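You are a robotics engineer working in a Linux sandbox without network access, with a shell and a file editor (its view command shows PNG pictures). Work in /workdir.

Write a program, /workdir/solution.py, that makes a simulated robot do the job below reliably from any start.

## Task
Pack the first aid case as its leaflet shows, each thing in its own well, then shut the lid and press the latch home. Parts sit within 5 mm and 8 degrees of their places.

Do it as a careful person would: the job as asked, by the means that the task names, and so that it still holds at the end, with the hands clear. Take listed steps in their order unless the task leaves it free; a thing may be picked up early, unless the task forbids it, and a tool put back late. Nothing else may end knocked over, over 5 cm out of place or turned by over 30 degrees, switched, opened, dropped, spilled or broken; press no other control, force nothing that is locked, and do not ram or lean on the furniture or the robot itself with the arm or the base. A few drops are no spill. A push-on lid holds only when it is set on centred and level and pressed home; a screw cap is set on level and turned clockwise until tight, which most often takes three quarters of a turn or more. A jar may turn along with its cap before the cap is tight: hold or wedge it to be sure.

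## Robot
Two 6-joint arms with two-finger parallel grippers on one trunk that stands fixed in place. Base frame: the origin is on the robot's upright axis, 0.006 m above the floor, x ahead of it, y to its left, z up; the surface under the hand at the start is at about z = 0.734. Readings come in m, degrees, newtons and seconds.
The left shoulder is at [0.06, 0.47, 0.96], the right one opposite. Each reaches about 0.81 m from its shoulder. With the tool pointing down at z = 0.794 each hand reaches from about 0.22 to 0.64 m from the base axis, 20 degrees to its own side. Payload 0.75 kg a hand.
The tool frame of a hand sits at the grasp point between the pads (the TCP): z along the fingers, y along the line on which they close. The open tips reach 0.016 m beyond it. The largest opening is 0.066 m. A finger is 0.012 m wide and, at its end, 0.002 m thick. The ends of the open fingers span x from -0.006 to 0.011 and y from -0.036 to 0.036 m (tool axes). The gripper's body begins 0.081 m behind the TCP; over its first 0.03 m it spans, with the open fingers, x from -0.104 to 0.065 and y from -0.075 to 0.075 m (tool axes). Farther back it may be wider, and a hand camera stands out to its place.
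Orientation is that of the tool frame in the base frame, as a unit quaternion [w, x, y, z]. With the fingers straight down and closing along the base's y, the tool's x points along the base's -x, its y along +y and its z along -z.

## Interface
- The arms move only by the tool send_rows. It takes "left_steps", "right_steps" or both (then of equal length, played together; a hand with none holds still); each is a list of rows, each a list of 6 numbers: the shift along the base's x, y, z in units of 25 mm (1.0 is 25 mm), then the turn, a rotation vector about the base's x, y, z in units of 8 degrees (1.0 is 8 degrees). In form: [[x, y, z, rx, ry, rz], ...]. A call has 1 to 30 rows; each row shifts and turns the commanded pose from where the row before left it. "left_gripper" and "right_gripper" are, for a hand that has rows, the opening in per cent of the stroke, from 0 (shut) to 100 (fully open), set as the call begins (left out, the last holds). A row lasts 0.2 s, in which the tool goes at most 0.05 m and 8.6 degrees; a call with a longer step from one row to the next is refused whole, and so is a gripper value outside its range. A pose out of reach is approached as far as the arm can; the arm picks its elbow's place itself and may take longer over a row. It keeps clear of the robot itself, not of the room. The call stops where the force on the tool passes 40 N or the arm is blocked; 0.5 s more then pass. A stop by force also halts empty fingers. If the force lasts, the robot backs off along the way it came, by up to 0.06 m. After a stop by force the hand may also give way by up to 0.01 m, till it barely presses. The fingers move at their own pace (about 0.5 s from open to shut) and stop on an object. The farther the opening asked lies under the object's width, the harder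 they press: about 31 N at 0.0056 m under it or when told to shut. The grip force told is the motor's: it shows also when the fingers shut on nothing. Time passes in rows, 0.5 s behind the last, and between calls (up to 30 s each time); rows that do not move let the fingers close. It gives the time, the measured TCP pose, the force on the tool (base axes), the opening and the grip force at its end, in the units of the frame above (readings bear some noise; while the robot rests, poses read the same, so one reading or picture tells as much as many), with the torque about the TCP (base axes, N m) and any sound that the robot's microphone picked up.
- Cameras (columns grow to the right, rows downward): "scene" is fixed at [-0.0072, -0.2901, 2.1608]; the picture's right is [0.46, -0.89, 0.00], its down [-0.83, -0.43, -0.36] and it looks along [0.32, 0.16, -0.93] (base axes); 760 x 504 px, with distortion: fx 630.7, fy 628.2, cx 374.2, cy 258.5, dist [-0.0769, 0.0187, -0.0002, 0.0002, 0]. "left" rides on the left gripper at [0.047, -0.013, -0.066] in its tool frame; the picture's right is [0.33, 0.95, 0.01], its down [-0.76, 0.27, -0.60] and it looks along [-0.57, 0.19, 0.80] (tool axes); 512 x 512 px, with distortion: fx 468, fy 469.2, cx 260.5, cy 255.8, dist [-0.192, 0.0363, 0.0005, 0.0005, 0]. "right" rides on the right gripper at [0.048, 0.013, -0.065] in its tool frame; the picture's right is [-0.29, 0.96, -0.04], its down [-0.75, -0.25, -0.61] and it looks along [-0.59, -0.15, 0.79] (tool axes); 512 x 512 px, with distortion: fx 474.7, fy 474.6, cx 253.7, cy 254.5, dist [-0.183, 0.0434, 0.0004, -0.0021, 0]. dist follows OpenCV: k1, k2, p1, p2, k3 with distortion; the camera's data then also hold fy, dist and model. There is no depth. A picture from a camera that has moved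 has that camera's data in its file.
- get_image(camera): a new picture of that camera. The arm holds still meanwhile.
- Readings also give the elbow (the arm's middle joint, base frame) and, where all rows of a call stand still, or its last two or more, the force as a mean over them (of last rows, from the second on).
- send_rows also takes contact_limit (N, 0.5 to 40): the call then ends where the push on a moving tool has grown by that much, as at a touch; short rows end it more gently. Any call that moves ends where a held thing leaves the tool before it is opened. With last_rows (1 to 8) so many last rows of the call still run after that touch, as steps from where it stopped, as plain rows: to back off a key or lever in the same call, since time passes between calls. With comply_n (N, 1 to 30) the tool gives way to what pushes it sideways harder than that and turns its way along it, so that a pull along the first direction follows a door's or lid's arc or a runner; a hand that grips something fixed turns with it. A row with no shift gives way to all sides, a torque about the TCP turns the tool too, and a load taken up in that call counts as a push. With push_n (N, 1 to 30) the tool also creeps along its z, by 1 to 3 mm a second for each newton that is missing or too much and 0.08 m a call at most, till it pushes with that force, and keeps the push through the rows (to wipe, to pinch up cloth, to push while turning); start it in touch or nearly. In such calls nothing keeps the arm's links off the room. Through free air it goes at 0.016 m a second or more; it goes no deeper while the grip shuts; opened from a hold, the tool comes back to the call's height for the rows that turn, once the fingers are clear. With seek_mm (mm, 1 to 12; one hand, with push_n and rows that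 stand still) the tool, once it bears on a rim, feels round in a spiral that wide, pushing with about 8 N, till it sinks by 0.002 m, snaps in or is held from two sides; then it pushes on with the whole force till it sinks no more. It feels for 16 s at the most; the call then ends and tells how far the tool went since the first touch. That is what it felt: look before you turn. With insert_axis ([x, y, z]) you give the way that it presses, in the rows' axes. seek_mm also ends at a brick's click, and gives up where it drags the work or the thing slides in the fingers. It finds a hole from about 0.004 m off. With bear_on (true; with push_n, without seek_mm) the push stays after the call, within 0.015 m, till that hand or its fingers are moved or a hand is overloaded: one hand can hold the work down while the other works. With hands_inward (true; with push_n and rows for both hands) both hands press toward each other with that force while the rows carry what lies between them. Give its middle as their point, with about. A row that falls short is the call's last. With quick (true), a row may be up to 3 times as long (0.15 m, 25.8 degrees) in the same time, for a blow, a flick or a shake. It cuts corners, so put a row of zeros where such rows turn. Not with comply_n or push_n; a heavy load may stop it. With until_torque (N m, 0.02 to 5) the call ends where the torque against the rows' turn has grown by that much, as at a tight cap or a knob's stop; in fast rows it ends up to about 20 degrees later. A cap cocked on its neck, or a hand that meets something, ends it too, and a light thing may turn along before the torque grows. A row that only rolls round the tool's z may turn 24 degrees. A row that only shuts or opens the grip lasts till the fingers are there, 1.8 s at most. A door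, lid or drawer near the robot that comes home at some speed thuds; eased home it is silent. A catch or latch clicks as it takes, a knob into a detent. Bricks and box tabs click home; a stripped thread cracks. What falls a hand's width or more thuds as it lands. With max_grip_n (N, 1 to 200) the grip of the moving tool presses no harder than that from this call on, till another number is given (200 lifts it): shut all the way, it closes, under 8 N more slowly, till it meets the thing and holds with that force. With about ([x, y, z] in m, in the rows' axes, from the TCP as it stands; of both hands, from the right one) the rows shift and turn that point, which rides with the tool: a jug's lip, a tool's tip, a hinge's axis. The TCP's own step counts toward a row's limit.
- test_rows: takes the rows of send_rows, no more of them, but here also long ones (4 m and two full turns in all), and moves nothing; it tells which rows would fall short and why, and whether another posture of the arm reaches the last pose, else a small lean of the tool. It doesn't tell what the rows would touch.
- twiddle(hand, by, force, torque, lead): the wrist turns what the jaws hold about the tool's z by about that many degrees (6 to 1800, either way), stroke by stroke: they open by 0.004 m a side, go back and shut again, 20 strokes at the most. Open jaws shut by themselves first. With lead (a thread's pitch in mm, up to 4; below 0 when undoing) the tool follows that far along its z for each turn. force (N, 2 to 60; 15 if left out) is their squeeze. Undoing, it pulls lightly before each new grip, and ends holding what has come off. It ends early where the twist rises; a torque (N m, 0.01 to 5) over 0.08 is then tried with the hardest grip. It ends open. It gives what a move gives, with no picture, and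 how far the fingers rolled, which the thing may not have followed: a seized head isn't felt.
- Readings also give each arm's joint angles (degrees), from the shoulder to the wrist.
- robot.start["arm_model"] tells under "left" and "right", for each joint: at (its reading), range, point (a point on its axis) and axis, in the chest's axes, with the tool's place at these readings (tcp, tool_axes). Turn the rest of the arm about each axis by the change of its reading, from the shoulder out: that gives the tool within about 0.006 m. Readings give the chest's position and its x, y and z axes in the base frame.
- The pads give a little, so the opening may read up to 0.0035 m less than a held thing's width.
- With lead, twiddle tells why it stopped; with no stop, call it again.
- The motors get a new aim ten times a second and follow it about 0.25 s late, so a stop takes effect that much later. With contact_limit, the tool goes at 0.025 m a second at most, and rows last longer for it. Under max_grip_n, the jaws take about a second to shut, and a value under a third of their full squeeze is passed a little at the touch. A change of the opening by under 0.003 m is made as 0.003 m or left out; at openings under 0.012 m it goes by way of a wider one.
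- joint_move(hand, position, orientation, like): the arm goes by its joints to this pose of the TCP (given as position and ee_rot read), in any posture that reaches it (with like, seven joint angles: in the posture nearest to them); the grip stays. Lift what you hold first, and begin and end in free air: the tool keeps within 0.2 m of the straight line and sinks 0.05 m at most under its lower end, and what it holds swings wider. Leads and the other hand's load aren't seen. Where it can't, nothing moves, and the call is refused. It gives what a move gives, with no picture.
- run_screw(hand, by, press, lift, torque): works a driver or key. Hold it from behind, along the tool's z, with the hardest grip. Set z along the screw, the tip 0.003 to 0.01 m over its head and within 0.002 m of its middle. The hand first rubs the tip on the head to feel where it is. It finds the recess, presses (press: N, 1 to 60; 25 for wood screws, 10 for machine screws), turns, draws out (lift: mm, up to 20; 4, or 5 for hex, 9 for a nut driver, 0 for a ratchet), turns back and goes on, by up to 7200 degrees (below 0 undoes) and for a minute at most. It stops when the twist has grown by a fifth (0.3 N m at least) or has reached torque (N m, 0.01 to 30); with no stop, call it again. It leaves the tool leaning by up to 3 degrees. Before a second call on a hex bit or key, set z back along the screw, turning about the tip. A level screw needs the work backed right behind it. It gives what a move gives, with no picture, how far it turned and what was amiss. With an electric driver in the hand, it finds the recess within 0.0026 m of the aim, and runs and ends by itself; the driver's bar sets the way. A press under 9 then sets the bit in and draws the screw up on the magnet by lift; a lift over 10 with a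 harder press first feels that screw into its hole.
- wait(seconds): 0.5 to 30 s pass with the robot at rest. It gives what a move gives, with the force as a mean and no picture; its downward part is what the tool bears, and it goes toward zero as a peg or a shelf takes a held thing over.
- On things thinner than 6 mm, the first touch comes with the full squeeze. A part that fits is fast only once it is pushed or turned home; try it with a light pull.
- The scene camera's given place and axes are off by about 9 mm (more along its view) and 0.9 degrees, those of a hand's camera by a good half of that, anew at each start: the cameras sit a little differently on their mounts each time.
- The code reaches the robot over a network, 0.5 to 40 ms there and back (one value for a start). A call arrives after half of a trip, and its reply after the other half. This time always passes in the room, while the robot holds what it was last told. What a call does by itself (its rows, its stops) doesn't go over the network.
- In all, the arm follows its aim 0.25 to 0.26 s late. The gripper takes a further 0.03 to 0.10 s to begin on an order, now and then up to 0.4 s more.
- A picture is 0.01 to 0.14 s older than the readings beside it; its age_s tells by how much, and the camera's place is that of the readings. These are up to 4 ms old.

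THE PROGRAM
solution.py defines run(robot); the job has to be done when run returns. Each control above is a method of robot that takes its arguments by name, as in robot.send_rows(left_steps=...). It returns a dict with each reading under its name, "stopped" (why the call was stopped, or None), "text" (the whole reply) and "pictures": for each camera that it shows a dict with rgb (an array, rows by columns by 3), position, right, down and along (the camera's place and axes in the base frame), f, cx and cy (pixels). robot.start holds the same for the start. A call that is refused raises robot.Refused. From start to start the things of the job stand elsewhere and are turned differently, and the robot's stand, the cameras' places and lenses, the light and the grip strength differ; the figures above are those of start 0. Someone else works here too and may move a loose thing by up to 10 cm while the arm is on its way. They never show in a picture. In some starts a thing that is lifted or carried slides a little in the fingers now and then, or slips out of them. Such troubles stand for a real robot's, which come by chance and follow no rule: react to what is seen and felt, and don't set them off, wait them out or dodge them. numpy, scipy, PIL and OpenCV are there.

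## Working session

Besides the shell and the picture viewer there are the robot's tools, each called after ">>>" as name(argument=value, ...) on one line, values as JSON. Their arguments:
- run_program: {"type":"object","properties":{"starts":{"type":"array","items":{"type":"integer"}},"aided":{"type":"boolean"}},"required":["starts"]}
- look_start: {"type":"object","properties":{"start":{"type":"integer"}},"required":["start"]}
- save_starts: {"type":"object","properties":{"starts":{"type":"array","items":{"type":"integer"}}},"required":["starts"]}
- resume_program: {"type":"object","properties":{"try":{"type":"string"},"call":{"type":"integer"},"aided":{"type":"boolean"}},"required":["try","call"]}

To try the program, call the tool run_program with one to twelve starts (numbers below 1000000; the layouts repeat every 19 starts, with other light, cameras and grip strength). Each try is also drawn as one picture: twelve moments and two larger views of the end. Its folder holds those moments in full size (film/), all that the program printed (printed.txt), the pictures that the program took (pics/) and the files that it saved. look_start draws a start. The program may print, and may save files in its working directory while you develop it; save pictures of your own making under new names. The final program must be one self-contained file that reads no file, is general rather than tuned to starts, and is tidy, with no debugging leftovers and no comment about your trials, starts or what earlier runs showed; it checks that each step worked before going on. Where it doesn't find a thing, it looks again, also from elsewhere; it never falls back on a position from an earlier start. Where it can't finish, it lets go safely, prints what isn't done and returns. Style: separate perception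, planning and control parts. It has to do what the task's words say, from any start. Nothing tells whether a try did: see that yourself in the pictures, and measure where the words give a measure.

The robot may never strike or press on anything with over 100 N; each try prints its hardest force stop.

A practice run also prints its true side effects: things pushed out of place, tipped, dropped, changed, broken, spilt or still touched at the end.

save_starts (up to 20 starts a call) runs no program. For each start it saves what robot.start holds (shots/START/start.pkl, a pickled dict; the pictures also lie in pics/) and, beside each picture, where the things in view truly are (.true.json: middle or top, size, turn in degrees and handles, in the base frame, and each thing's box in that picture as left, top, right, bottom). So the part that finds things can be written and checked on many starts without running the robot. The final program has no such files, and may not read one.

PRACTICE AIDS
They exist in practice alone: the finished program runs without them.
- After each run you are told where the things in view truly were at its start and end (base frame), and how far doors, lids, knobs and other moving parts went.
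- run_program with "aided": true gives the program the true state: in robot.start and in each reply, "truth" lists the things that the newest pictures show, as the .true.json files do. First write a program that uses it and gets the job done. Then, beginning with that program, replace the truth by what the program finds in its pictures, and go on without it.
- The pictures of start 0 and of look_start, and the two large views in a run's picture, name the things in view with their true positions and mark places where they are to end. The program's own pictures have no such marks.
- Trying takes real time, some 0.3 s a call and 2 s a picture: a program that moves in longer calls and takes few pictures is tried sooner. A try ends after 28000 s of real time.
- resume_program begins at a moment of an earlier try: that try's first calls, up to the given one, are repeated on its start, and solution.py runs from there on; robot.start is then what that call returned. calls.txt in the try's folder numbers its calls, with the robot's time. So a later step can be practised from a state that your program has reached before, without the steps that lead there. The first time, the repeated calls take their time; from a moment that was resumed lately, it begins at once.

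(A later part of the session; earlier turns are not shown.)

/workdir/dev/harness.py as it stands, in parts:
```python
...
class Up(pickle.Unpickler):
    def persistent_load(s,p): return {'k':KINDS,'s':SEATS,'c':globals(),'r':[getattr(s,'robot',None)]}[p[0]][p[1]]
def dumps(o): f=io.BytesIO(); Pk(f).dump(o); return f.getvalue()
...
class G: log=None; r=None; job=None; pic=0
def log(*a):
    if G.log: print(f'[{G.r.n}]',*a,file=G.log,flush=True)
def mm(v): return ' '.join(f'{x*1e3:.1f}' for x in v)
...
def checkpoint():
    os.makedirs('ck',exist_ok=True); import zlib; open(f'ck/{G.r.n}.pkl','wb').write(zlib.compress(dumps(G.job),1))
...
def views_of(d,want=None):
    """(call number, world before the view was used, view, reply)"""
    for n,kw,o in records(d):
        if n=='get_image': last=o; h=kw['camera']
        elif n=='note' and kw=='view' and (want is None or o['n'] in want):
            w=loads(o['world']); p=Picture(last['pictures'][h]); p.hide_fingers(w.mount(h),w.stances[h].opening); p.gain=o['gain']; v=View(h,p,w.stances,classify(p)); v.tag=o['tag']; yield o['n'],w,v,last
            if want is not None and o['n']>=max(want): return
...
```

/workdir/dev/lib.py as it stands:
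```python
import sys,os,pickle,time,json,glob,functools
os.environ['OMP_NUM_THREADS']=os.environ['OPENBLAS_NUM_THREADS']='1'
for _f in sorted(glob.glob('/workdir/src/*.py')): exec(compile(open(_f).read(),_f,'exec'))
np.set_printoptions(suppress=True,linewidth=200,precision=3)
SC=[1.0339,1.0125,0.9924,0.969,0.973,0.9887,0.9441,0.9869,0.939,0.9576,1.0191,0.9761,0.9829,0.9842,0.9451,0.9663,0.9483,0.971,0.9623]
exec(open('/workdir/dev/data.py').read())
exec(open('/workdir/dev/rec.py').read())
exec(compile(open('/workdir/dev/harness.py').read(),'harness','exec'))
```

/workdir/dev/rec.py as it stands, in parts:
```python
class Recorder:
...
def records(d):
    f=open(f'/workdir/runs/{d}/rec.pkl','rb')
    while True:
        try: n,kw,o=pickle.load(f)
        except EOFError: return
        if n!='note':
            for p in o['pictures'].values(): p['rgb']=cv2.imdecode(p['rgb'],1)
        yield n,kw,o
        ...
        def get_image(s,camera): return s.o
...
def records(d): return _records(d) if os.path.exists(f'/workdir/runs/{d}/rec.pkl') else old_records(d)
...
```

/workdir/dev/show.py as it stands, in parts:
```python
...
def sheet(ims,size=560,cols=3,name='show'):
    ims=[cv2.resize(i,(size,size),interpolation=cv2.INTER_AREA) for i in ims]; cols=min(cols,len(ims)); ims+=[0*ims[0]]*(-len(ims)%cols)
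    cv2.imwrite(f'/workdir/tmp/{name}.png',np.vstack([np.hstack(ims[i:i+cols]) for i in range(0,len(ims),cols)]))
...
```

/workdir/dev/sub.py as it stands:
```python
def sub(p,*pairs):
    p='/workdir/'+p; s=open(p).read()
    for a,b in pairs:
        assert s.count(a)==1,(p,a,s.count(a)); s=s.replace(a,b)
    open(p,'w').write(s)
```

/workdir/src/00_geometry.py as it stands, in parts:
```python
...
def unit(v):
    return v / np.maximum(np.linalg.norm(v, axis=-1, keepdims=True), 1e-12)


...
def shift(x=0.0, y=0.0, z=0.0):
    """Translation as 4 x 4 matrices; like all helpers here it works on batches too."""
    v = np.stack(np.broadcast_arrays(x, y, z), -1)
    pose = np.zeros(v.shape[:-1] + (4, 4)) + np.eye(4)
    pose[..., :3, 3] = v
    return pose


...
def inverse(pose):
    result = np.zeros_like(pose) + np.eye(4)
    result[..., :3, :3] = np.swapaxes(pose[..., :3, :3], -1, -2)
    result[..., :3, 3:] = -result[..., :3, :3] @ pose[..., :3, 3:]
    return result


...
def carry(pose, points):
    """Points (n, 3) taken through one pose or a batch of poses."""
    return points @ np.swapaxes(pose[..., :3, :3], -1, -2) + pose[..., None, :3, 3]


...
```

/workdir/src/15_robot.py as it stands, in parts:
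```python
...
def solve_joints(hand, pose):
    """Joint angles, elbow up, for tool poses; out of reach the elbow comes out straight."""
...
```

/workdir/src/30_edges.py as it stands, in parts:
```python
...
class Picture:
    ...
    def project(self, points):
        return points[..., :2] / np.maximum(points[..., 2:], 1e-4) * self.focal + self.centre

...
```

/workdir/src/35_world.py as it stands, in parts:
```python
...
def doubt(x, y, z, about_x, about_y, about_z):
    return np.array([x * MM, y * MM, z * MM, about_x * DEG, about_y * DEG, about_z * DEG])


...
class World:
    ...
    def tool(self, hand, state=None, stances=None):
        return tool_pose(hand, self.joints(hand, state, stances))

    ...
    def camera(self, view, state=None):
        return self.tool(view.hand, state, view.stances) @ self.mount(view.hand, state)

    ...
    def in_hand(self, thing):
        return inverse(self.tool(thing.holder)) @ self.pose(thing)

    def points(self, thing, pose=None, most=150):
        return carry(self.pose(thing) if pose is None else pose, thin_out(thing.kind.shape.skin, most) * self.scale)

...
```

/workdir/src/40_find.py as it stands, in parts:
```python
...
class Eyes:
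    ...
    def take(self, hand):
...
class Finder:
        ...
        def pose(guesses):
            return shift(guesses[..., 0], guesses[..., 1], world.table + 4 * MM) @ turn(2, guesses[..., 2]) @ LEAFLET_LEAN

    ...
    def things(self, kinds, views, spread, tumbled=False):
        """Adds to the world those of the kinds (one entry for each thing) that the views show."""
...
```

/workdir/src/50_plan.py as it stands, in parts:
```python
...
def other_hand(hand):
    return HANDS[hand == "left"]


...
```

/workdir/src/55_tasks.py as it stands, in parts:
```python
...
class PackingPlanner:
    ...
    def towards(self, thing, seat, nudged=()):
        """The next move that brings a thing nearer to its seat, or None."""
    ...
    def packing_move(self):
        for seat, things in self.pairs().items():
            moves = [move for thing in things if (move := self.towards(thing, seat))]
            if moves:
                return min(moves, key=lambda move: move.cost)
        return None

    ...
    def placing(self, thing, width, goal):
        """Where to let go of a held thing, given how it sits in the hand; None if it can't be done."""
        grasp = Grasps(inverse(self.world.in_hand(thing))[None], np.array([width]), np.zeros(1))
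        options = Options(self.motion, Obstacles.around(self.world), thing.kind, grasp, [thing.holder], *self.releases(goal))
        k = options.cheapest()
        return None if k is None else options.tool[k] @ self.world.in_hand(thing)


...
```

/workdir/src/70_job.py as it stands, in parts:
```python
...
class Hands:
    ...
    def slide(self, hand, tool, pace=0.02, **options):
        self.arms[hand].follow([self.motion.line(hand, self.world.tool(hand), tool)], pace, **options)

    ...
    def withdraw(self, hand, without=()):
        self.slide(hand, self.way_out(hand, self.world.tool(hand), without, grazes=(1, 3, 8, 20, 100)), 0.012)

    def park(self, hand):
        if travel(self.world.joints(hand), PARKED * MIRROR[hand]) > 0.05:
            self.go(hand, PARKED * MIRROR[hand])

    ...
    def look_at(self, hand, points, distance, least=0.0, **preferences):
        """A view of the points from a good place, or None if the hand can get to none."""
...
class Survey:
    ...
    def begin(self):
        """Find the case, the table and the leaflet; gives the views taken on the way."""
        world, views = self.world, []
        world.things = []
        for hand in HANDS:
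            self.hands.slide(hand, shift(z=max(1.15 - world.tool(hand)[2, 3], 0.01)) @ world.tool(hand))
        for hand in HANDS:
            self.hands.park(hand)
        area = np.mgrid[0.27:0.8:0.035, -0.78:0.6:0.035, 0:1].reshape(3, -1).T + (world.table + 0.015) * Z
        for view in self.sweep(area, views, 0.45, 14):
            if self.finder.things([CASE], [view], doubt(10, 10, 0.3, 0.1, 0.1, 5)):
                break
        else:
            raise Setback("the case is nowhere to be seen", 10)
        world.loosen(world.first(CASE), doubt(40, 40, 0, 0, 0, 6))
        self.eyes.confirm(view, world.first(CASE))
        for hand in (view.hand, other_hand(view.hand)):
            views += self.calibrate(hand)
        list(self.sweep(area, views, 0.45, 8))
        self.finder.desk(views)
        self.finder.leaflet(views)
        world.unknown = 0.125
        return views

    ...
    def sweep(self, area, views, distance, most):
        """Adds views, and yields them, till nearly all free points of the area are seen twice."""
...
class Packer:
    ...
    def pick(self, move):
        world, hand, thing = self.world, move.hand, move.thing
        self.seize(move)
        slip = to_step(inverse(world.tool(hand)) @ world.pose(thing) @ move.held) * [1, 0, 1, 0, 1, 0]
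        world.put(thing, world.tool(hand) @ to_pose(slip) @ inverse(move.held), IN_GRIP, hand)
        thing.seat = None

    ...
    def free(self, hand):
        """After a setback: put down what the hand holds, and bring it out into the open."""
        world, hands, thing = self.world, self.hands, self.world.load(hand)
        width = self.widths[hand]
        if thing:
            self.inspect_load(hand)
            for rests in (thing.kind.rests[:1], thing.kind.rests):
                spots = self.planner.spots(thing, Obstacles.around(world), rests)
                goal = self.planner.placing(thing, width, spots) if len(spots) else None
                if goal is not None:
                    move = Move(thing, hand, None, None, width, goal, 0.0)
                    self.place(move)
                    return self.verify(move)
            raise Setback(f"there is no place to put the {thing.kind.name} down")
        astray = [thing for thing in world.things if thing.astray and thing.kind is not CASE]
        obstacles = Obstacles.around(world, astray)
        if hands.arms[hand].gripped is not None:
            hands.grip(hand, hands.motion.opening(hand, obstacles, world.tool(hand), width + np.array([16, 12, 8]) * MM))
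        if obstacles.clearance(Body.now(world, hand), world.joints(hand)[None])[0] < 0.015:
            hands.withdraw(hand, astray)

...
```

View /workdir/tmp/show.png

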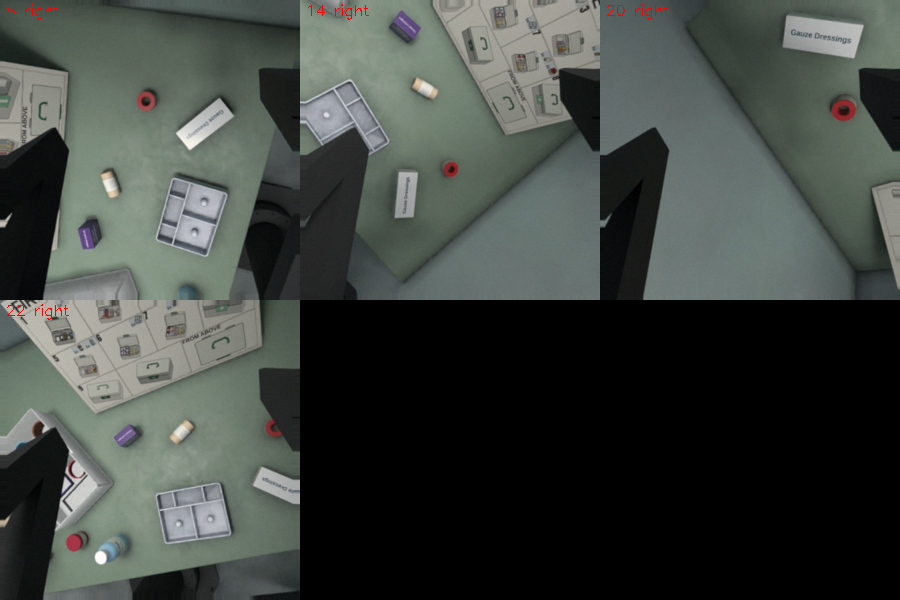

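```bash
cd /workdir && python dev/show.py -s300 030_start194 11 17 25 28; grep -n "MOVE\|SETBACK\|DONE" runs/030_start192/log.txt | cut -c1-150 | tail -22; tail -3 runs/030_start192/calls.txt | cut -c1-200; cat dev/show.py | cut -c1-250
```

```text
137:[186] DONE long r spot c9 ''
138:[186] MOVE sali l spot c1 grip (-0.0 -4.6 54.1 | -114.9 -114.9 -22.9) cpu 124
170:[210] DONE sali l spot c1 ''
171:[210] MOVE anti l spot c1 grip (3.5 -2.9 54.1 | -54.2 -148.9 -10.8) cpu 126
203:[232] DONE anti l spot c1 ''
204:[232] MOVE case r spot c2 grip (-6.3 -4.4 70.2 | -116.4 -116.4 -20.5) cpu 128
223:[249] DONE case r spot c2 ''
224:[249] MOVE white r seat c6 grip (0.0 2.5 21.5 | 127.3 -127.3 0.0) cpu 131
272:[281] DONE white r seat c6 [-0.4 -0.4 -1.3 / 0.5] ''
273:[281] MOVE purpl r seat c5 grip (0.0 -3.0 23.1 | -124.7 -124.7 -5.4) cpu 137
324:[311] DONE purpl r seat c5 [-1.4 0.5 -1.3 / 1.1] ''
325:[311] MOVE pot l seat c3 grip (-3.9 -3.3 18.7 | -154.8 -56.3 -41.5) cpu 144
369:[338] DONE pot l seat c3 [1.0 0.0 0.1 / 0.5] ''
370:[338] MOVE yello r seat c9 grip (0.0 -19.7 35.7 | -83.7 -83.7 -58.6) cpu 148
414:[366] DONE yello r seat c9 [-0.3 -0.4 -0.8 / 0.3] ''
415:[366] MOVE long l seat c4 grip (-5.2 0.0 -47.3 | -68.9 -0.0 -166.3) cpu 155
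469:[404] DONE long l seat c4 [0.0 0.0 0.0 / 0.0] Setback('the long crepe bandage is not where it should be')
470:[404] SETBACK the long crepe bandage is not where it should be ['carry_out', 'verify_seat']
482:[424] MOVE long r seat c1 grip (2.5 -4.3 -47.4 | -15.7 9.1 119.2) cpu 170
553:[461] DONE long r seat c1 [0.0 0.0 0.0 / 0.0] Setback('the long crepe bandage is not where it should be')
554:[461] SETBACK the long crepe bandage is not where it should be ['carry_out', 'verify_seat']
601:[594] SETBACK not found: long crepe bandage ['search']
592 1568.3 s send_rows
593 1573.6 s send_rows
594 1573.6 s get_image
# show.py dir n[:thing] ... -> tmp/show.png  (believed model in blue, fitted in green/red)
exec(open('/workdir/dev/lib.py').read())
def overlay(w,v,names=None,z=2,crop=True):
    im=cv2.resize(np.clip(v.picture.raw*v.picture.gain,0,255).astype(np.uint8)[...,::-1],None,fx=z,fy=z,interpolation=cv2.INTER_CUBIC); P=[]
    E=Eyes(None,w)
    for t in w.things:
        if names and short(t.kind) not in names: continue
        m=E.examine(v,t)
        if not m: continue
        P.append(m.pixels)
        for p,k in zip(m.pixels,m.weight): cv2.circle(im,tuple(int(x) for x in ((p+.5)*z-.5)*16),12,(0,int(255*min(1,k*2)),int(255*(1-min(1,k*2)))),-1,cv2.LINE_AA,4)
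        cv2.putText(im,f'{m.score:.2f}/{m.colour:.2f}',tuple((m.pixels.min(0)*z).astype(int)),0,.45,(255,0,0))
    if names and P and crop:
        P=np.vstack(P)*z; c=(P.max(0)+P.min(0))/2; r=np.ptp(P,axis=0).max()/2+25*z
        im=cv2.getRectSubPix(im,(int(2*r),int(2*r)),tuple(c))
    return im
def sheet(ims,size=560,cols=3,name='show'):
    ims=[cv2.resize(i,(size,size),interpolation=cv2.INTER_AREA) for i in ims]; cols=min(cols,len(ims)); ims+=[0*ims[0]]*(-len(ims)%cols)
    cv2.imwrite(f'/workdir/tmp/{name}.png',np.vstack([np.hstack(ims[i:i+cols]) for i in range(0,len(ims),cols)]))
if __name__=='__main__':
    ims=[]; size=480
    for a in sys.argv[1:]:
        if 'start' in a: d=a; continue
        if a.startswith('-s'): size=int(a[2:]); continue
        n,*names=a.split(':')
        for n,w,v,o in views_of(d,[int(n)]): im=cv2.resize(overlay(w,v,names,3),(size,size),interpolation=cv2.INTER_AREA); cv2.putText(im,f'{n} {v.hand}',(5,15),0,.5,(0,0,255)); ims.append(im)
    sheet(ims,size)
```

View /workdir/tmp/show.png

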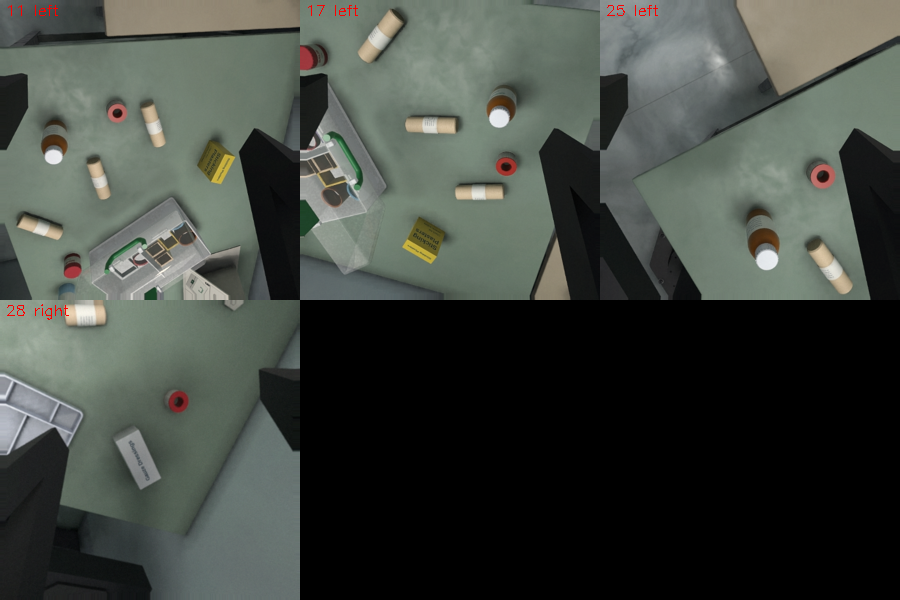

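```bash
cd /workdir && python - <<'E'
exec(open('dev/sub.py').read())
sub('src/70_job.py',("""        for view in self.sweep(area, views, 0.45, 14):
            if self.finder.things([CASE], [view], doubt(10, 10, 0.3, 0.1, 0.1, 5)):
                break
""","""        for y, hand in itertools.product((0, -0.2, 0.2, -0.4, 0.4), HANDS):
            self.hands.park(other_hand(hand))
            patch = area[np.linalg.norm(area[:, :2] - area[:, :2].mean(0) - (0, y), axis=1) < 0.25]
            if view := self.hands.look_at(hand, patch, 0.45, effort=0.05):
                views.append(view)
                if self.finder.things([CASE], [view], doubt(10, 10, 0.3, 0.1, 0.1, 5)):
                    break
"""),
("""        astray = [thing for thing in world.things if thing.astray and thing.kind is not CASE]
""","""        astray = [thing for thing in world.things if thing.astray and thing.kind is not CASE]
"""))
E
sed -n '415,481p' runs/030_start192/log.txt | grep -v "  case\|  pot\| white\| purpl\| yello" | cut -c1-140; python dev/show.py -s400 030_start192 400:long 402:long 404:long 457:long 459:long 461:long
```

```text
[366] MOVE long l seat c4 grip (-5.2 0.0 -47.3 | -68.9 -0.0 -166.3) cpu 155
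[369] PIC l pick seize
[369]    long sc 0.52 col 1.00 sh 1.00 n 201 sur 0.7
[370]  grip l 53.4 -> 53.9 0.1 
[371]  move l seize by -17.9 1.9 -75.9 miss 1.8 0.1 1.9 | -0.2 -0.0 0.2 F [ 3. -1.  4.] w 0.0539  
[372]  move l seize by -1.8 -0.1 -16.9 miss -0.6 1.5 -1.8 | -0.0 0.1 -0.1 F [-5.  2.  4.] w 0.0539  
[373] PIC l pick seize
[373]    long sc 0.55 col 1.00 sh 0.79 n 163 sur 1.9
[374]  move l settle by 1.0 -2.0 -22.5 miss -0.1 -0.8 1.9 | 0.0 0.0 -0.2 F [-10.   6.   6.] w 0.0539  
[375]  grip l 24.9 -> 23.6 2.6 
[376]  move l withdraw by 0.0 0.0 30.0 miss -0.4 -0.1 -1.1 | 0.2 -0.0 0.1 F [13. -6. -9.] w 0.0232  
[377] PIC l place inspect_load
[377]    long sc 0.59 col 0.99 sh 0.62 n 93 sur 2.8
[377]  load shift (1.0 0.3 -0.5 | -0.6 -8.9 0.6)
[379]  move l place by 24.4 -301.9 153.2 miss 1.4 -4.7 4.6 | -0.8 -0.3 0.0 F [-5. 10.  1.] w 0.0232  
[380] PIC l place inspect_load
[380]    reel sc 0.29 col 0.85 sh 1.00 n 149 sur 0.6
[380]    long sc 0.40 col 0.96 sh 0.57 n 95 sur 2.8
[380]  load shift (-0.8 0.0 1.6 | 0.2 1.8 -0.2)
[381]  move l place by -1.1 5.6 -10.5 miss 0.4 -0.2 -1.8 | 0.0 0.2 -0.0 F [ 10. -26.   0.] w 0.0232  
[382]  move l place by -2.1 8.8 -24.4 miss -0.0 0.0 0.0 | -0.0 -0.1 -0.1 F [  9. -23.  -1.] w 0.0232  
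[383]  move l place by -0.3 1.4 -15.7 miss 0.3 1.2 3.7 | 0.1 -0.1 -0.0 F [ 1. -2.  4.] w 0.0232  
[384] PIC l place inspect_load
[384]    long sc 0.35 col 0.87 sh 0.60 n 101 sur 2.4
[384]  load shift (0.2 0.3 0.2 | -0.5 0.3 0.3)
[386] PIC r place witness
[386]    long sc 0.13 col 0.67 sh 0.83 n 153 sur 1.5
[386]  witness shift 0.0 0.0 -0.2 | 0.0 0.0 0.1
[387]  move l settle by -0.5 -1.1 -3.4 miss 0.3 -0.4 3.4 | -0.0 0.1 0.2 F [  9. -19.  -1.] w 0.0232  
[388]  move l settle by -0.3 0.4 -3.4 miss 0.4 0.9 -3.8 | -0.0 -0.5 0.1 F [  6. -14.   1.] w 0.0232  
[389]  move l settle by -0.4 -0.9 3.8 miss -0.1 -0.8 0.9 | -0.3 0.1 0.0 F [-2.  4. -6.] w 0.0232  
[390]  move l settle by 0.1 0.8 -0.9 miss -0.3 1.0 -2.2 | 0.7 0.1 -0.2 F [-3.  9.  2.] w 0.0232  
[391]  move l lower by 0.3 -1.0 -17.8 miss 0.8 -2.0 2.6 | -0.3 -0.1 0.1 F [ 1. -4.  6.] w 0.0232  
[392] PIC l lower inspect_load
[392]    long sc 0.35 col 0.71 sh 0.63 n 104 sur 2.9
[392]  load shift (-1.7 0.1 0.7 | 0.2 -1.4 -0.1)
[393]  move l lower by -2.1 2.3 -29.5 miss -1.1 -0.2 -1.3 | -0.1 0.2 -0.1 F [-2.  2.  4.] w 0.0232  
[393]  release at -0.1 -1.2 0.7 0.2 tilt 37.4
[394]  grip l 42.4 -> 42.5 0.1 
[396]  move l withdraw by -6.2 -0.0 29.3 miss -0.2 -1.2 -1.6 | 0.2 -0.0 0.0 F [ 1.  0. -8.] w 0.0425  
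[397]  grip l 66.0 -> 66.0 0.0 
[399] PIC l carry_out verify_seat
[399]    suppose 1 0.22 -0.4 -1.8 -0.8 3.7
[399]    suppose 1 0.37 -0.7 -5.6 -3.9 9.7
[402] PIC l carry_out verify_seat
[402]    suppose 2 0.19 -0.7 -1.7 -1.2 3.3
[402]    suppose 2 0.35 -0.5 -4.0 -8.1 10.0
[404] PIC l carry_out verify_seat
[404]    suppose 3 0.17 -0.5 -1.7 -1.4 2.7
[404]    suppose 3 0.30 -1.3 -4.5 0.7 14.1
[404] DONE long l seat c4 [0.0 0.0 0.0 / 0.0] Setback('the long crepe bandage is not where it should be')
[404] SETBACK the long crepe bandage is not where it should be ['carry_out', 'verify_seat']
[407] PIC l find_again sweep
[409] PIC l find_again sweep
[412] PIC r find_again sweep
[414] PIC r find_again sweep
[417] PIC l find_again sweep
[420] PIC r find_again sweep
[422] PIC r find_again make_sure
[422]    long sc 0.21 col 0.86 sh 0.97 n 122 sur 4.2
[424] PIC r find_again make_sure
```

View /workdir/tmp/show.png

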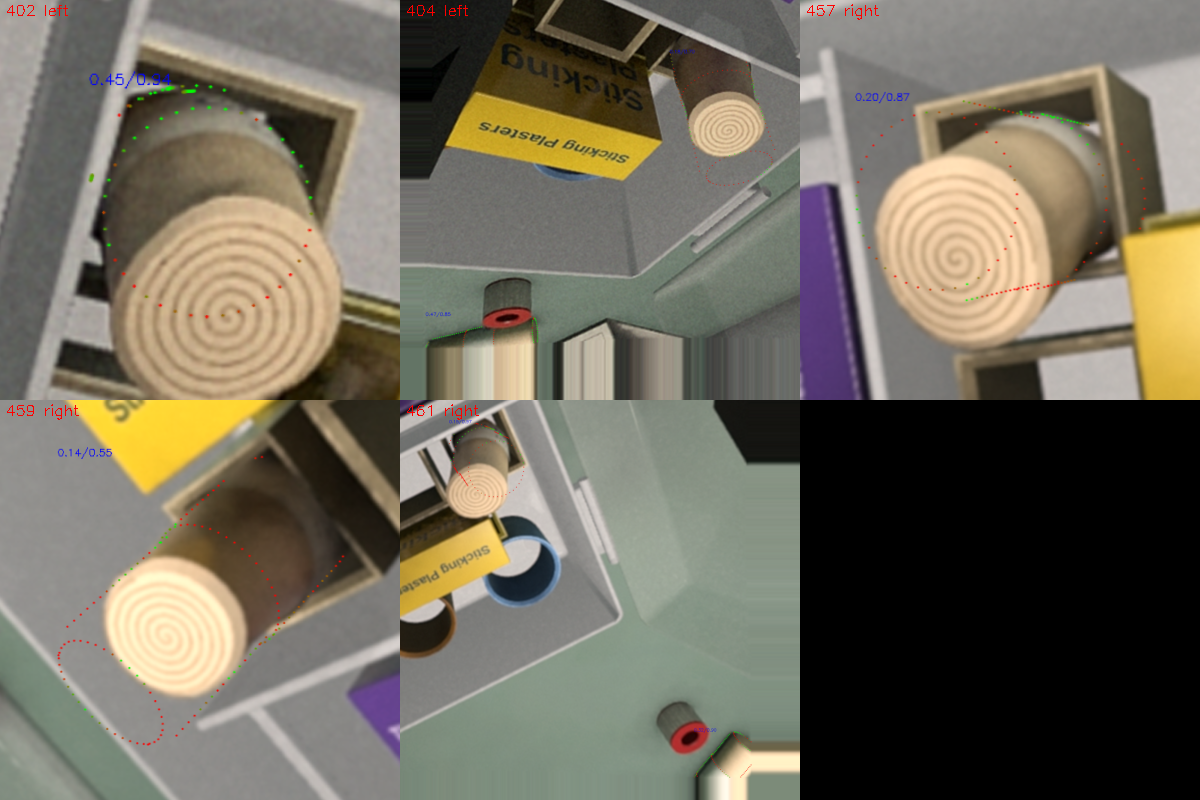

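```bash
cd /workdir && sed -i 's/if names and short(t.kind) not in names: continue/if names and (short(t.kind) not in names or (t.holder is None and any(o.holder for o in w.all(t.kind)) and "all" not in names)): continue/' dev/show.py; sed -n '482,553p' runs/030_start192/log.txt | grep -v "  case\|  pot\| white\| purpl\| yello\|PIC" | cut -c1-120 | head -50; python dev/show.py -s400 030_start192 377:long 384:long 386:long 392:long 399:long 422:long:all
```

```text
[424] MOVE long r seat c1 grip (2.5 -4.3 -47.4 | -15.7 9.1 119.2) cpu 170
[427]    long sc 0.37 col 0.94 sh 0.94 n 149 sur 3.4
[428]  grip r 47.4 -> 48.0 0.0 
[429]  move r seize by -20.1 35.2 -60.1 miss 0.7 0.3 0.6 | -0.1 0.1 0.2 F [2. 3. 5.] w 0.048  
[430]  move r seize by 2.4 -0.3 -15.3 miss 0.2 0.2 1.5 | -0.1 -0.1 0.2 F [0. 3. 4.] w 0.048  
[431]    long sc 0.59 col 0.99 sh 1.00 n 85 sur 2.3
[432]  move r settle by 4.8 -0.1 -27.4 miss -0.4 -1.5 0.8 | -0.1 0.0 0.0 F [-1.  0.  4.] w 0.048  
[433]  move r settle by 0.4 1.5 -0.8 miss 0.4 1.1 -0.9 | 0.1 0.0 -0.1 F [ -8. -14.   2.] w 0.048  
[434]  grip r 24.9 -> 25.1 0.5 
[435]  move r withdraw by -20.8 0.0 97.8 miss -0.2 -0.4 -2.2 | 0.0 0.3 0.1 F [ 1. -0. -8.] w 0.0251  
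[436]    long sc 0.64 col 0.98 sh 0.93 n 25 sur 2.0
[436]  load shift (1.3 0.6 -2.1 | -0.1 -2.6 0.3)
[437]  move r place by 34.9 -10.5 4.4 miss 0.3 0.1 0.3 | -0.1 -0.2 -0.1 F [-12. -17.  -5.] w 0.0251  
[438]    sali sc 0.28 col 0.96 sh 0.08 n 25 sur 0.9
[438]    sali sc 0.28 col 0.96 sh 0.08 n 25 sur 0.5
[438]    long sc 0.64 col 0.98 sh 0.94 n 27 sur 1.2
[438]  load shift (-1.1 -0.5 3.8 | 0.4 -0.8 0.1)
[439]  move r place by -0.2 -5.5 3.6 miss -0.1 0.4 -1.6 | -0.2 -0.2 -0.2 F [11. 16.  1.] w 0.0251  
[440]    long sc 0.64 col 0.97 sh 0.94 n 25 sur 0.8
[440]  load shift (-0.2 0.1 0.2 | 0.0 -1.9 0.3)
[441]  move r place by 0.2 -0.3 1.4 miss -0.2 0.6 -1.6 | -0.1 0.4 0.0 F [12. 15.  0.] w 0.0251  
[442]    long sc 0.65 col 0.98 sh 0.95 n 25 sur 0.4
[442]  load shift (-0.1 0.0 0.1 | -0.1 -1.4 0.0)
[443]  move r place by -0.1 9.0 -33.2 miss -0.4 -0.4 1.0 | 0.1 0.2 -0.1 F [2. 2. 5.] w 0.0251  
[444]  move r place by 0.4 1.3 -15.3 miss 0.1 0.4 -0.5 | -0.1 0.1 0.0 F [2. 3. 5.] w 0.0251  
[445]    long sc 0.62 col 0.98 sh 0.95 n 25 sur 0.4
[445]  load shift (-0.2 -0.1 -0.1 | -0.1 -2.7 -0.1)
[447]    long sc 0.41 col 0.98 sh 0.86 n 150 sur 2.8
[447]  witness shift -0.3 4.3 -0.6 | 5.5 -0.1 -0.8
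[448]  move r settle by 0.6 -0.9 1.5 miss -0.6 -0.3 -0.7 | -0.1 -0.2 0.1 F [-11. -12.  -1.] w 0.0251  
[449]  move r lower by 0.6 0.3 -19.3 miss 0.6 0.3 0.6 | 0.3 -0.2 0.1 F [-1. -0.  3.] w 0.0251  
[450]    long sc 0.56 col 0.98 sh 0.94 n 26 sur 0.5
[450]  load shift (-0.2 0.0 0.2 | 0.0 -0.6 -0.0)
[451]  move r lower by -0.7 -0.2 -27.9 miss 0.5 0.5 1.9 | 0.5 -0.0 -0.2 F [3. 2. 5.] w 0.0251  
[451]  release at -0.6 0.8 3.9 0.5 tilt 20.1
[452]  grip r 42.4 -> 42.2 0.0 
[454]  move r withdraw by 0.0 -0.0 30.0 miss -0.1 0.9 -1.9 | -0.1 0.0 0.1 F [-0.  0. -8.] w 0.0422  
[455]  grip r 66.0 -> 66.0 0.0 
[457]    suppose 1 0.12 -2.1 -0.2 0.1 5.9
[457]    suppose 1 0.20 6.0 -4.7 0.6 1.5
[459]    suppose 2 0.12 1.8 -2.0 -1.0 3.8
[459]    suppose 2 0.10 2.5 -2.6 2.7 7.7
[461]    reel sc 0.48 col 0.82 sh 1.00 n 149 sur 4.9
[461]    suppose 3 0.09 -1.9 -0.1 -0.5 6.0
[461]    suppose 3 0.27 -8.0 -13.6 -2.9 16.3
[461] DONE long r seat c1 [0.0 0.0 0.0 / 0.0] Setback('the long crepe bandage is not where it should be')
```

View /workdir/tmp/show.png

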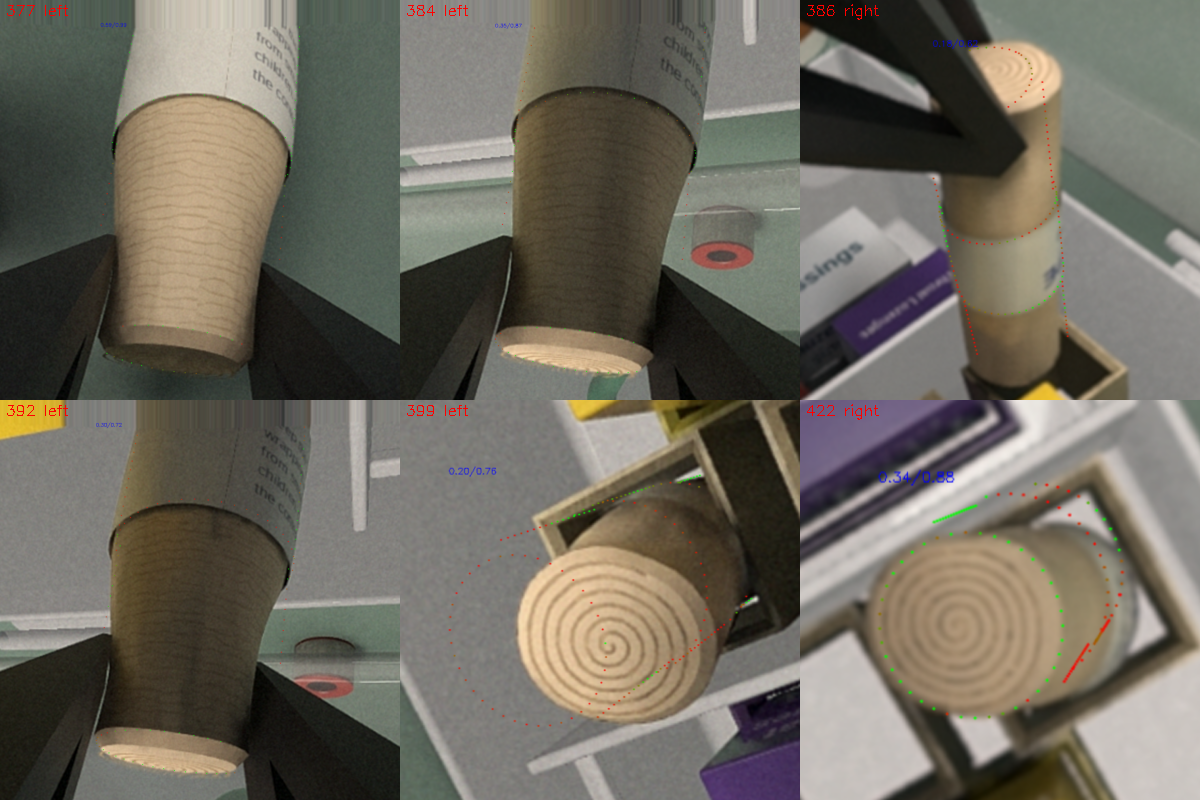

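```bash
cd /workdir && python dev/show.py -s480 030_start192 447:long 427:long:all 424:long:all; python - <<'E'
exec(open('/workdir/dev/lib.py').read())
for name,kw,o in records('029_start1'):
    if name=='get_image' and 'truth' in o:
        for t in o['truth']:
            if 'bandage' in t['name'] or 'reel' in t['name']: print({k:v for k,v in t.items() if k!='box'})
        break
E
cat dev/rec.py | head -40 | cut -c1-200
```

```text
{'name': 'long crepe bandage', 'centre': [0.45, -0.069, 0.79], 'corners': [[0.436, -0.077, 0.763], [0.448, -0.085, 0.742], [0.464, -0.06, 0.752], [0.453, -0.052, 0.806]], 'top_z': 0.839}
{'name': 'long crepe bandage', 'centre': [0.398, -0.054, 0.79], 'corners': [[0.383, -0.061, 0.763], [0.412, -0.064, 0.763], [0.413, -0.046, 0.838], [0.386, -0.043, 0.838]], 'top_z': 0.839}
{'name': 'long crepe bandage', 'centre': [0.348, -0.046, 0.79], 'corners': [[0.333, -0.052, 0.785], [0.343, -0.062, 0.752], [0.363, -0.04, 0.752], [0.353, -0.031, 0.752]], 'top_z': 0.84}
{'name': 'short crepe bandage', 'centre': [0.409, -0.013, 0.818], 'corners': [[0.377, -0.021, 0.817], [0.435, -0.032, 0.811], [0.44, -0.005, 0.817], [0.383, 0.006, 0.824]], 'top_z': 0.83}
{'name': 'plaster tape reel', 'centre': [0.458, 0.039, 0.818], 'size': [0.039, 0.039, 0.027], 'yaw': 158.0, 'tilt': 0, 'foot_top_z': [0.805, 0.832]}
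{'name': 'plaster tape reel', 'centre': [0.383, 0.055, 0.818], 'size': [0.039, 0.039, 0.027], 'yaw': -74.0, 'tilt': 0, 'foot_top_z': [0.805, 0.832]}
class Recorder:
    """wraps the robot and logs every call (pictures as png bytes)"""
    def __init__(s,r):
        s.r=r; s.start=r.start; s.Refused=r.Refused; s.f=open('rec.pkl','wb'); s.n=0; pickle.dump(('start',{},s.pack(r.start)),s.f)
    def pack(s,o):
        o=dict(o); o['pictures']={c:{**p,'rgb':cv2.imencode('.png',p['rgb'],[cv2.IMWRITE_PNG_COMPRESSION,1])[1]} for c,p in (o.get('pictures') or {}).items()}; return o
    def note(s,name,data): pickle.dump(('note',name,data),s.f); s.f.flush()
    def __getattr__(s,name):
        def call(**kw):
            o=getattr(s.r,name)(**kw); s.n+=1; pickle.dump((name,kw,s.pack(o)),s.f); s.f.flush(); return o
        return call
def records(d):
    f=open(f'/workdir/runs/{d}/rec.pkl','rb')
    while True:
        try: n,kw,o=pickle.load(f)
        except EOFError: return
        if n!='note':
            for p in o['pictures'].values(): p['rgb']=cv2.imdecode(p['rgb'],1)
        yield n,kw,o
def replay(d):
    """yields (world, view, note) with things started from the truth"""
    lay=int(d.split('start')[1])%19
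    class R:
        def get_image(s,camera): return s.o
    r=R()
    for n,kw,o in records(d):
        if n=='start':
            w=World(o); E=Eyes(r,w); T=truths(lay); w.state[SCALE]=SC[lay]; w.covariance[SCALE,SCALE]=1e-8; w.state[HEIGHT]=np.median([t['foot_top_z'][0] for t in T if 'foot_top_z' in t])
            for t in T:
                if t['name'] in KINDS: w.add(KINDS[t['name']],item_pose(t,lay),doubt(.5,.5,3 if t['name']==CASE.name else .3,.1,.1,1))
        elif n=='get_image': r.o=o; v=E.take(kw['camera'])
        elif n=='note': yield w,v,o
        elif 'left_position' in o:
            for h in HANDS: w.move(h,read_joints(o,h),o[h+'_width'])
def old_records(d):
    st,log=pickle.load(open(f'/workdir/runs/{d}/log.pkl','rb')); yield 'start',{},st
    for l in log:
        if l['kind']!='pic':
            if 'o' in l: yield 'send_rows',{},l['o']
        elif l['h']!='scene': yield 'get_image',dict(camera=l['h']),dict(pictures={l['h']:l['pic']}); yield 'note','view',dict(tag=l.get('tag'))
```

View /workdir/tmp/show.png

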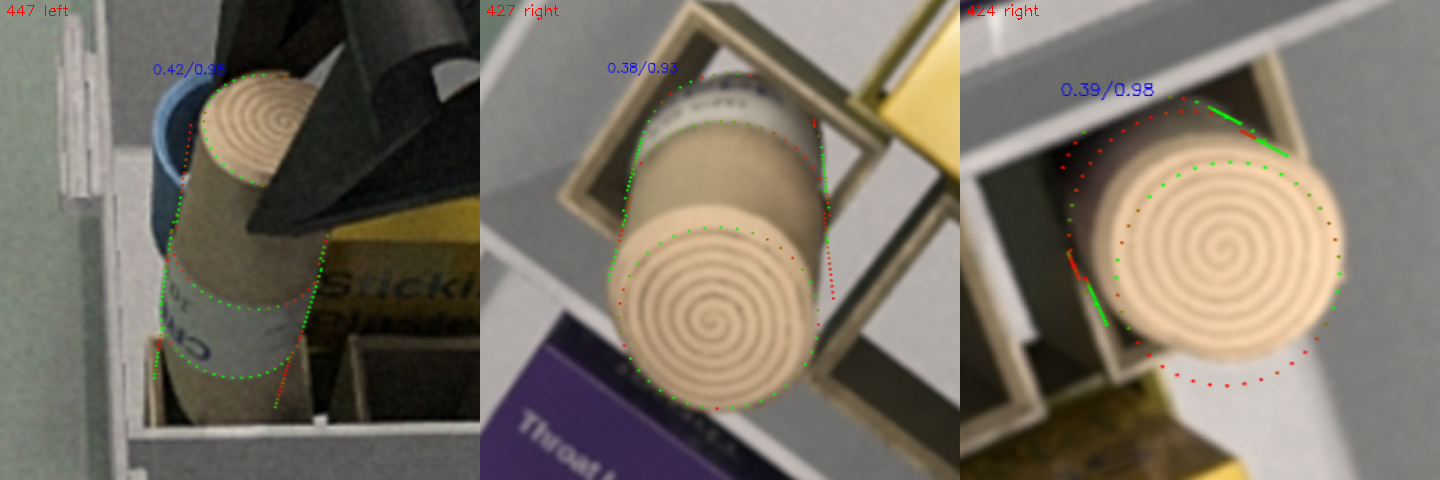

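```bash
cd /workdir && cat > solution.py <<'E'
exec(open('/workdir/dev/lib.py').read())
def run(robot):
    job=begin(robot,('030_start192',424)); w=job.world; H=job.hands; P=job.packer
    def film(h,t,tag,sl=(70,90),unlike=()):
        v=H.look_at(h,w.points(t),.2,slant=sl,effort=.02,unlike=unlike)
        if v is None: return print(tag,'no view')
        tell(t,tag,h); return w.camera(v)[:3,3]
    def tell(t,tag,h):
        o=G.r.get_image(camera=h); T=[x for x in o['truth'] if x['name']==t.kind.name]
        if T:
            x=min(T,key=lambda x:np.linalg.norm(x['centre']-w.pose(t)[:3,3])); c=np.array(x['corners'])
            print(tag,G.r.n-1,'rect',mm([np.linalg.norm((c[i]-c[i+1])[:2]) for i in(0,1)]),'half',mm([x['top_z']-x['centre'][2]]))
    try:
        for k in range(2):
            if k==0: m=job.planner.packing_move()
            else: m=job.planner.towards(min((t for t in w.all(LONG_BANDAGE) if t is not m.thing),key=lambda t:w.pose(t)[0,3]),STEPS[2][0])
            h,t=m.hand,m.thing; o=other_hand(h); P.pick(m); H.withdraw(h); H.slide(h,shift(z=.08)@w.tool(h)); tell(t,'lifted',h)
            if k: G.r.wait(seconds=10); tell(t,'10s',h)
            goal=job.planner.placing(t,m.width,STEPS[2][0]); H.go(h,solve_joints(h,shift(-.07,0,.14)@goal@inverse(w.in_hand(t))))
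            a=w.tool(h)[:3,0]*[1,1,0]; p=w.pose(t)[:3,3]
            film(o,t,'hang',unlike=[p+unit(a),p-unit(a)]); G.r.wait(seconds=30); H.eyes.take(o); tell(t,'30s',o); H.park(o)
            P.free(h); tell(t,'laid',h); G.r.wait(seconds=30); H.eyes.take(h); tell(t,'laid 30s',h)
    except Exception as e: print(repr(e)[:100]); log(traceback.format_exc())
    checkpoint(); print(G.r.n,round(time.process_time()))
E
```

```text
(no output)
```

>>> resume_program(try="030_start192", call=424, aided=true)

```text
start 192: the program crashed; ended at 1078 s after 0 calls; force stops 0; side effects: none; picture: runs/031_start192/film.png
truly, at the start (base frame, m): first aid case middle [0.398, -0.271, 0.797], turned -95.0 degrees; white dressing carton middle [0.366, -0.612, 0.767], turned 87.0 degrees; purple lozenge carton middle [0.615, -0.591, 0.774], turned -5.0 degrees; yellow plaster carton middle [0.594, -0.14, 0.787], turned 139.0 degrees; small saline bottle middle [0.28, -0.07, 0.807], turned -148.0 degrees; small antiseptic bottle middle [0.446, 0.057, 0.807], turned -8.0 degrees; red balm pot middle [0.449, 0.152, 0.771], turned 114.0 degrees; long crepe bandage middle [0.472, -0.012, 0.763]; long crepe bandage middle [0.401, -0.08, 0.763]; long crepe bandage middle [0.334, 0.229, 0.763]; lift out tray middle [0.462, -0.504, 0.763], turned -101.0 degrees; short crepe bandage middle [0.604, -0.676, 0.761]; plaster tape reel middle [0.573, -0.355, 0.762], turned 72.0 degrees; plaster tape reel middle [0.641, 0.021, 0.762], turned -87.0 degrees; green latch middle [0.551, -0.284, 1.015], turned to 70.0 degrees (shut 0.0, open 80.0); case lid middle [0.537, -0.283, 0.917], turned to 110.0 degrees (shut 0.0, open 110.0)
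truly, at the end (base frame, m): first aid case middle [0.357, -0.053, 0.797], turned -71.0 degrees; white dressing carton middle [0.324, 0.032, 0.772], turned -71.0 degrees; purple lozenge carton middle [0.373, -0.008, 0.779], turned 109.0 degrees; yellow plaster carton middle [0.372, -0.108, 0.793], turned 108.0 degrees; small saline bottle middle [0.26, 0.126, 0.807], turned 89.0 degrees; small antiseptic bottle middle [0.362, 0.164, 0.807], turned 46.0 degrees; red balm pot middle [0.31, -0.032, 0.777], turned 124.0 degrees; long crepe bandage middle [0.623, -0.442, 0.763]; long crepe bandage middle [0.307, -0.488, 0.763]; long crepe bandage middle [0.403, -0.053, 0.801]; lift out tray middle [0.462, -0.504, 0.763], turned -101.0 degrees; short crepe bandage middle [0.604, -0.676, 0.761]; plaster tape reel middle [0.573, -0.355, 0.762], turned 72.0 degrees; plaster tape reel middle [0.641, 0.021, 0.762], turned -87.0 degrees; case lid middle [0.489, -0.008, 0.917], turned to 110.0 degrees (shut 0.0, open 110.0); green latch middle [0.503, -0.003, 1.015], turned to 70.1 degrees (shut 0.0, open 80.0)
truly, parts that move: green latch turns from 0 (shut) to 80 (open) degrees: 70 at the start, 70 to 70.1 on the way, 70.1 at the end; case lid turns from 0 (shut) to 110 (open) degrees: 110 at the start, 110 to 110 on the way, 110 at the end; green case handle turns from 0 (shut) to 90 (open) degrees: 0 at the start, 0 to 0.2 on the way, 0.2 at the end
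Traceback (most recent call last):
  File "solution.py", line 3, in run
    job=begin(robot,('030_start192',424)); w=job.world; H=job.hands; P=job.packer
  File "harness", line 72, in begin
  File "harness", line 69, in load_job
  File "harness", line 11, in loads
  File "harness", line 9, in persistent_load
KeyError: 'latch'
```

```bash
cd /workdir && sed -i "s/return {'k':KINDS,/return {'k':{**KINDS,'latch':LATCH},/" dev/harness.py
```

```text
(no output)
```

>>> resume_program(try="030_start192", call=424, aided=true)

```text
start 192: the program ran to its end; ended at 1192 s after 41 calls; force stops 0; side effects: none; picture: runs/032_start192/film.png
truly, at the start (base frame, m): first aid case middle [0.398, -0.271, 0.797], turned -95.0 degrees; white dressing carton middle [0.366, -0.612, 0.767], turned 87.0 degrees; purple lozenge carton middle [0.615, -0.591, 0.774], turned -5.0 degrees; yellow plaster carton middle [0.594, -0.14, 0.787], turned 139.0 degrees; small saline bottle middle [0.28, -0.07, 0.807], turned -148.0 degrees; small antiseptic bottle middle [0.446, 0.057, 0.807], turned -8.0 degrees; red balm pot middle [0.449, 0.152, 0.771], turned 114.0 degrees; long crepe bandage middle [0.472, -0.012, 0.763]; long crepe bandage middle [0.401, -0.08, 0.763]; long crepe bandage middle [0.334, 0.229, 0.763]; lift out tray middle [0.462, -0.504, 0.763], turned -101.0 degrees; short crepe bandage middle [0.604, -0.676, 0.761]; plaster tape reel middle [0.573, -0.355, 0.762], turned 72.0 degrees; plaster tape reel middle [0.641, 0.021, 0.762], turned -87.0 degrees; green latch middle [0.551, -0.284, 1.015], turned to 70.0 degrees (shut 0.0, open 80.0); case lid middle [0.537, -0.283, 0.917], turned to 110.0 degrees (shut 0.0, open 110.0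)
truly, at the end (base frame, m): first aid case middle [0.357, -0.053, 0.797], turned -71.0 degrees; white dressing carton middle [0.324, 0.032, 0.772], turned -71.0 degrees; purple lozenge carton middle [0.373, -0.008, 0.779], turned 109.0 degrees; yellow plaster carton middle [0.372, -0.108, 0.793], turned 108.0 degrees; small saline bottle middle [0.26, 0.126, 0.807], turned 89.0 degrees; small antiseptic bottle middle [0.362, 0.164, 0.807], turned 46.0 degrees; red balm pot middle [0.31, -0.032, 0.777], turned 124.0 degrees; long crepe bandage middle [0.623, -0.442, 0.763]; long crepe bandage middle [0.307, -0.488, 0.763]; long crepe bandage middle [0.472, -0.309, 0.764]; lift out tray middle [0.462, -0.504, 0.763], turned -101.0 degrees; short crepe bandage middle [0.604, -0.676, 0.761]; plaster tape reel middle [0.573, -0.355, 0.762], turned 72.0 degrees; plaster tape reel middle [0.641, 0.021, 0.762], turned -87.0 degrees; case lid middle [0.489, -0.008, 0.917], turned to 110.0 degrees (shut 0.0, open 110.0); green case handle middle [0.495, -0.007, 0.888], turned to 0.2 degrees (shut 0.0, open 90.0)
truly, parts that move: green latch turns from 0 (shut) to 80 (open) degrees: 70 at the start, 70 to 70.1 on the way, 70.1 at the end; case lid turns from 0 (shut) to 110 (open) degrees: 110 at the start, 110 to 110 on the way, 110 at the end; green case handle turns from 0 (shut) to 90 (open) degrees: 0.2 at the start, 0.2 to 0.2 on the way, 0.2 at the end
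lifted 437 rect 24.3 29.1 half 49.0
hang 442 rect 27.3 19.7 half 48.0
30s 445 rect 27.3 19.7 half 48.0
Setback('the long crepe bandage is not where it should be')
465 7
```

```bash
cd /workdir && grep "PIC\|long sc" runs/032_start192/log.txt | tail -8; python dev/show.py -s420 032_start192 441:long 444:long 463:long:all 465:long:all
```

```text
[454] PIC r place inspect_load
[454]    long sc 0.56 col 0.99 sh 0.93 n 104 sur 4.0
[458] PIC r lower inspect_load
[458]    long sc 0.56 col 0.99 sh 0.94 n 103 sur 1.5
[463] PIC r free verify
[463]    long sc 0.05 col 0.01 sh 1.00 n 170 sur 1.1
[465] PIC r free verify
[465]    long sc 0.01 col 0.02 sh 1.00 n 164 sur 0.6
```

View /workdir/tmp/show.png

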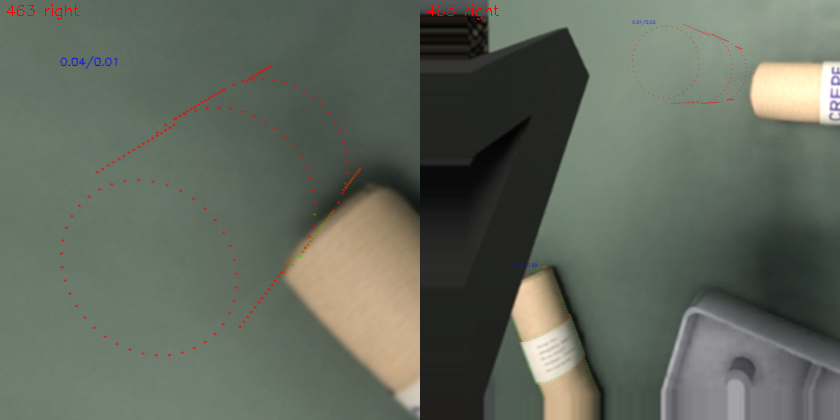

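```bash
cd /workdir && grep "PIC" runs/032_start192/log.txt | head -5; cat > tmp/a.py <<'E'
exec(open('/workdir/dev/show.py').read().split("if __name__")[0])
ims=[]
for n,w,v,o in views_of('032_start192',[442,445,463,465]):
    t=min((t for t in o['truth'] if 'long' in t['name']),key=lambda t:abs(t['centre'][1])); print(t); b=np.array(next(v for k,v in t.items() if 'box' in k)) if any('box' in k for k in t) else None
    p=v.picture.project(carry(inverse(w.camera(v)),np.array([t['centre']])))[0]
    ims.append(cv2.getRectSubPix(o['pictures'][v.hand]['rgb'][...,::-1].copy(),(260,260),tuple(p)))
sheet(ims,350,4)
E
python tmp/a.py
```

```text
[427] PIC r pick seize
[431] PIC r pick seize
[442] PIC l
[445] PIC l
[449] PIC r free inspect_load
{'name': 'long crepe bandage', 'centre': [0.337, -0.055, 0.944], 'corners': [[0.32, -0.048, 0.902], [0.333, -0.072, 0.903], [0.351, -0.064, 0.948], [0.338, -0.038, 0.938]], 'top_z': 0.992}
{'name': 'long crepe bandage', 'centre': [0.337, -0.055, 0.944], 'corners': [[0.32, -0.048, 0.902], [0.333, -0.072, 0.903], [0.351, -0.064, 0.949], [0.338, -0.038, 0.938]], 'top_z': 0.992}
{'name': 'long crepe bandage', 'centre': [0.472, -0.309, 0.764], 'corners': [[0.424, -0.296, 0.769], [0.425, -0.325, 0.769], [0.519, -0.321, 0.769], [0.518, -0.293, 0.765]], 'top_z': 0.78}
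{'name': 'long crepe bandage', 'centre': [0.472, -0.309, 0.764], 'corners': [[0.424, -0.296, 0.769], [0.425, -0.325, 0.769], [0.519, -0.321, 0.769], [0.518, -0.293, 0.765]], 'top_z': 0.78}
```

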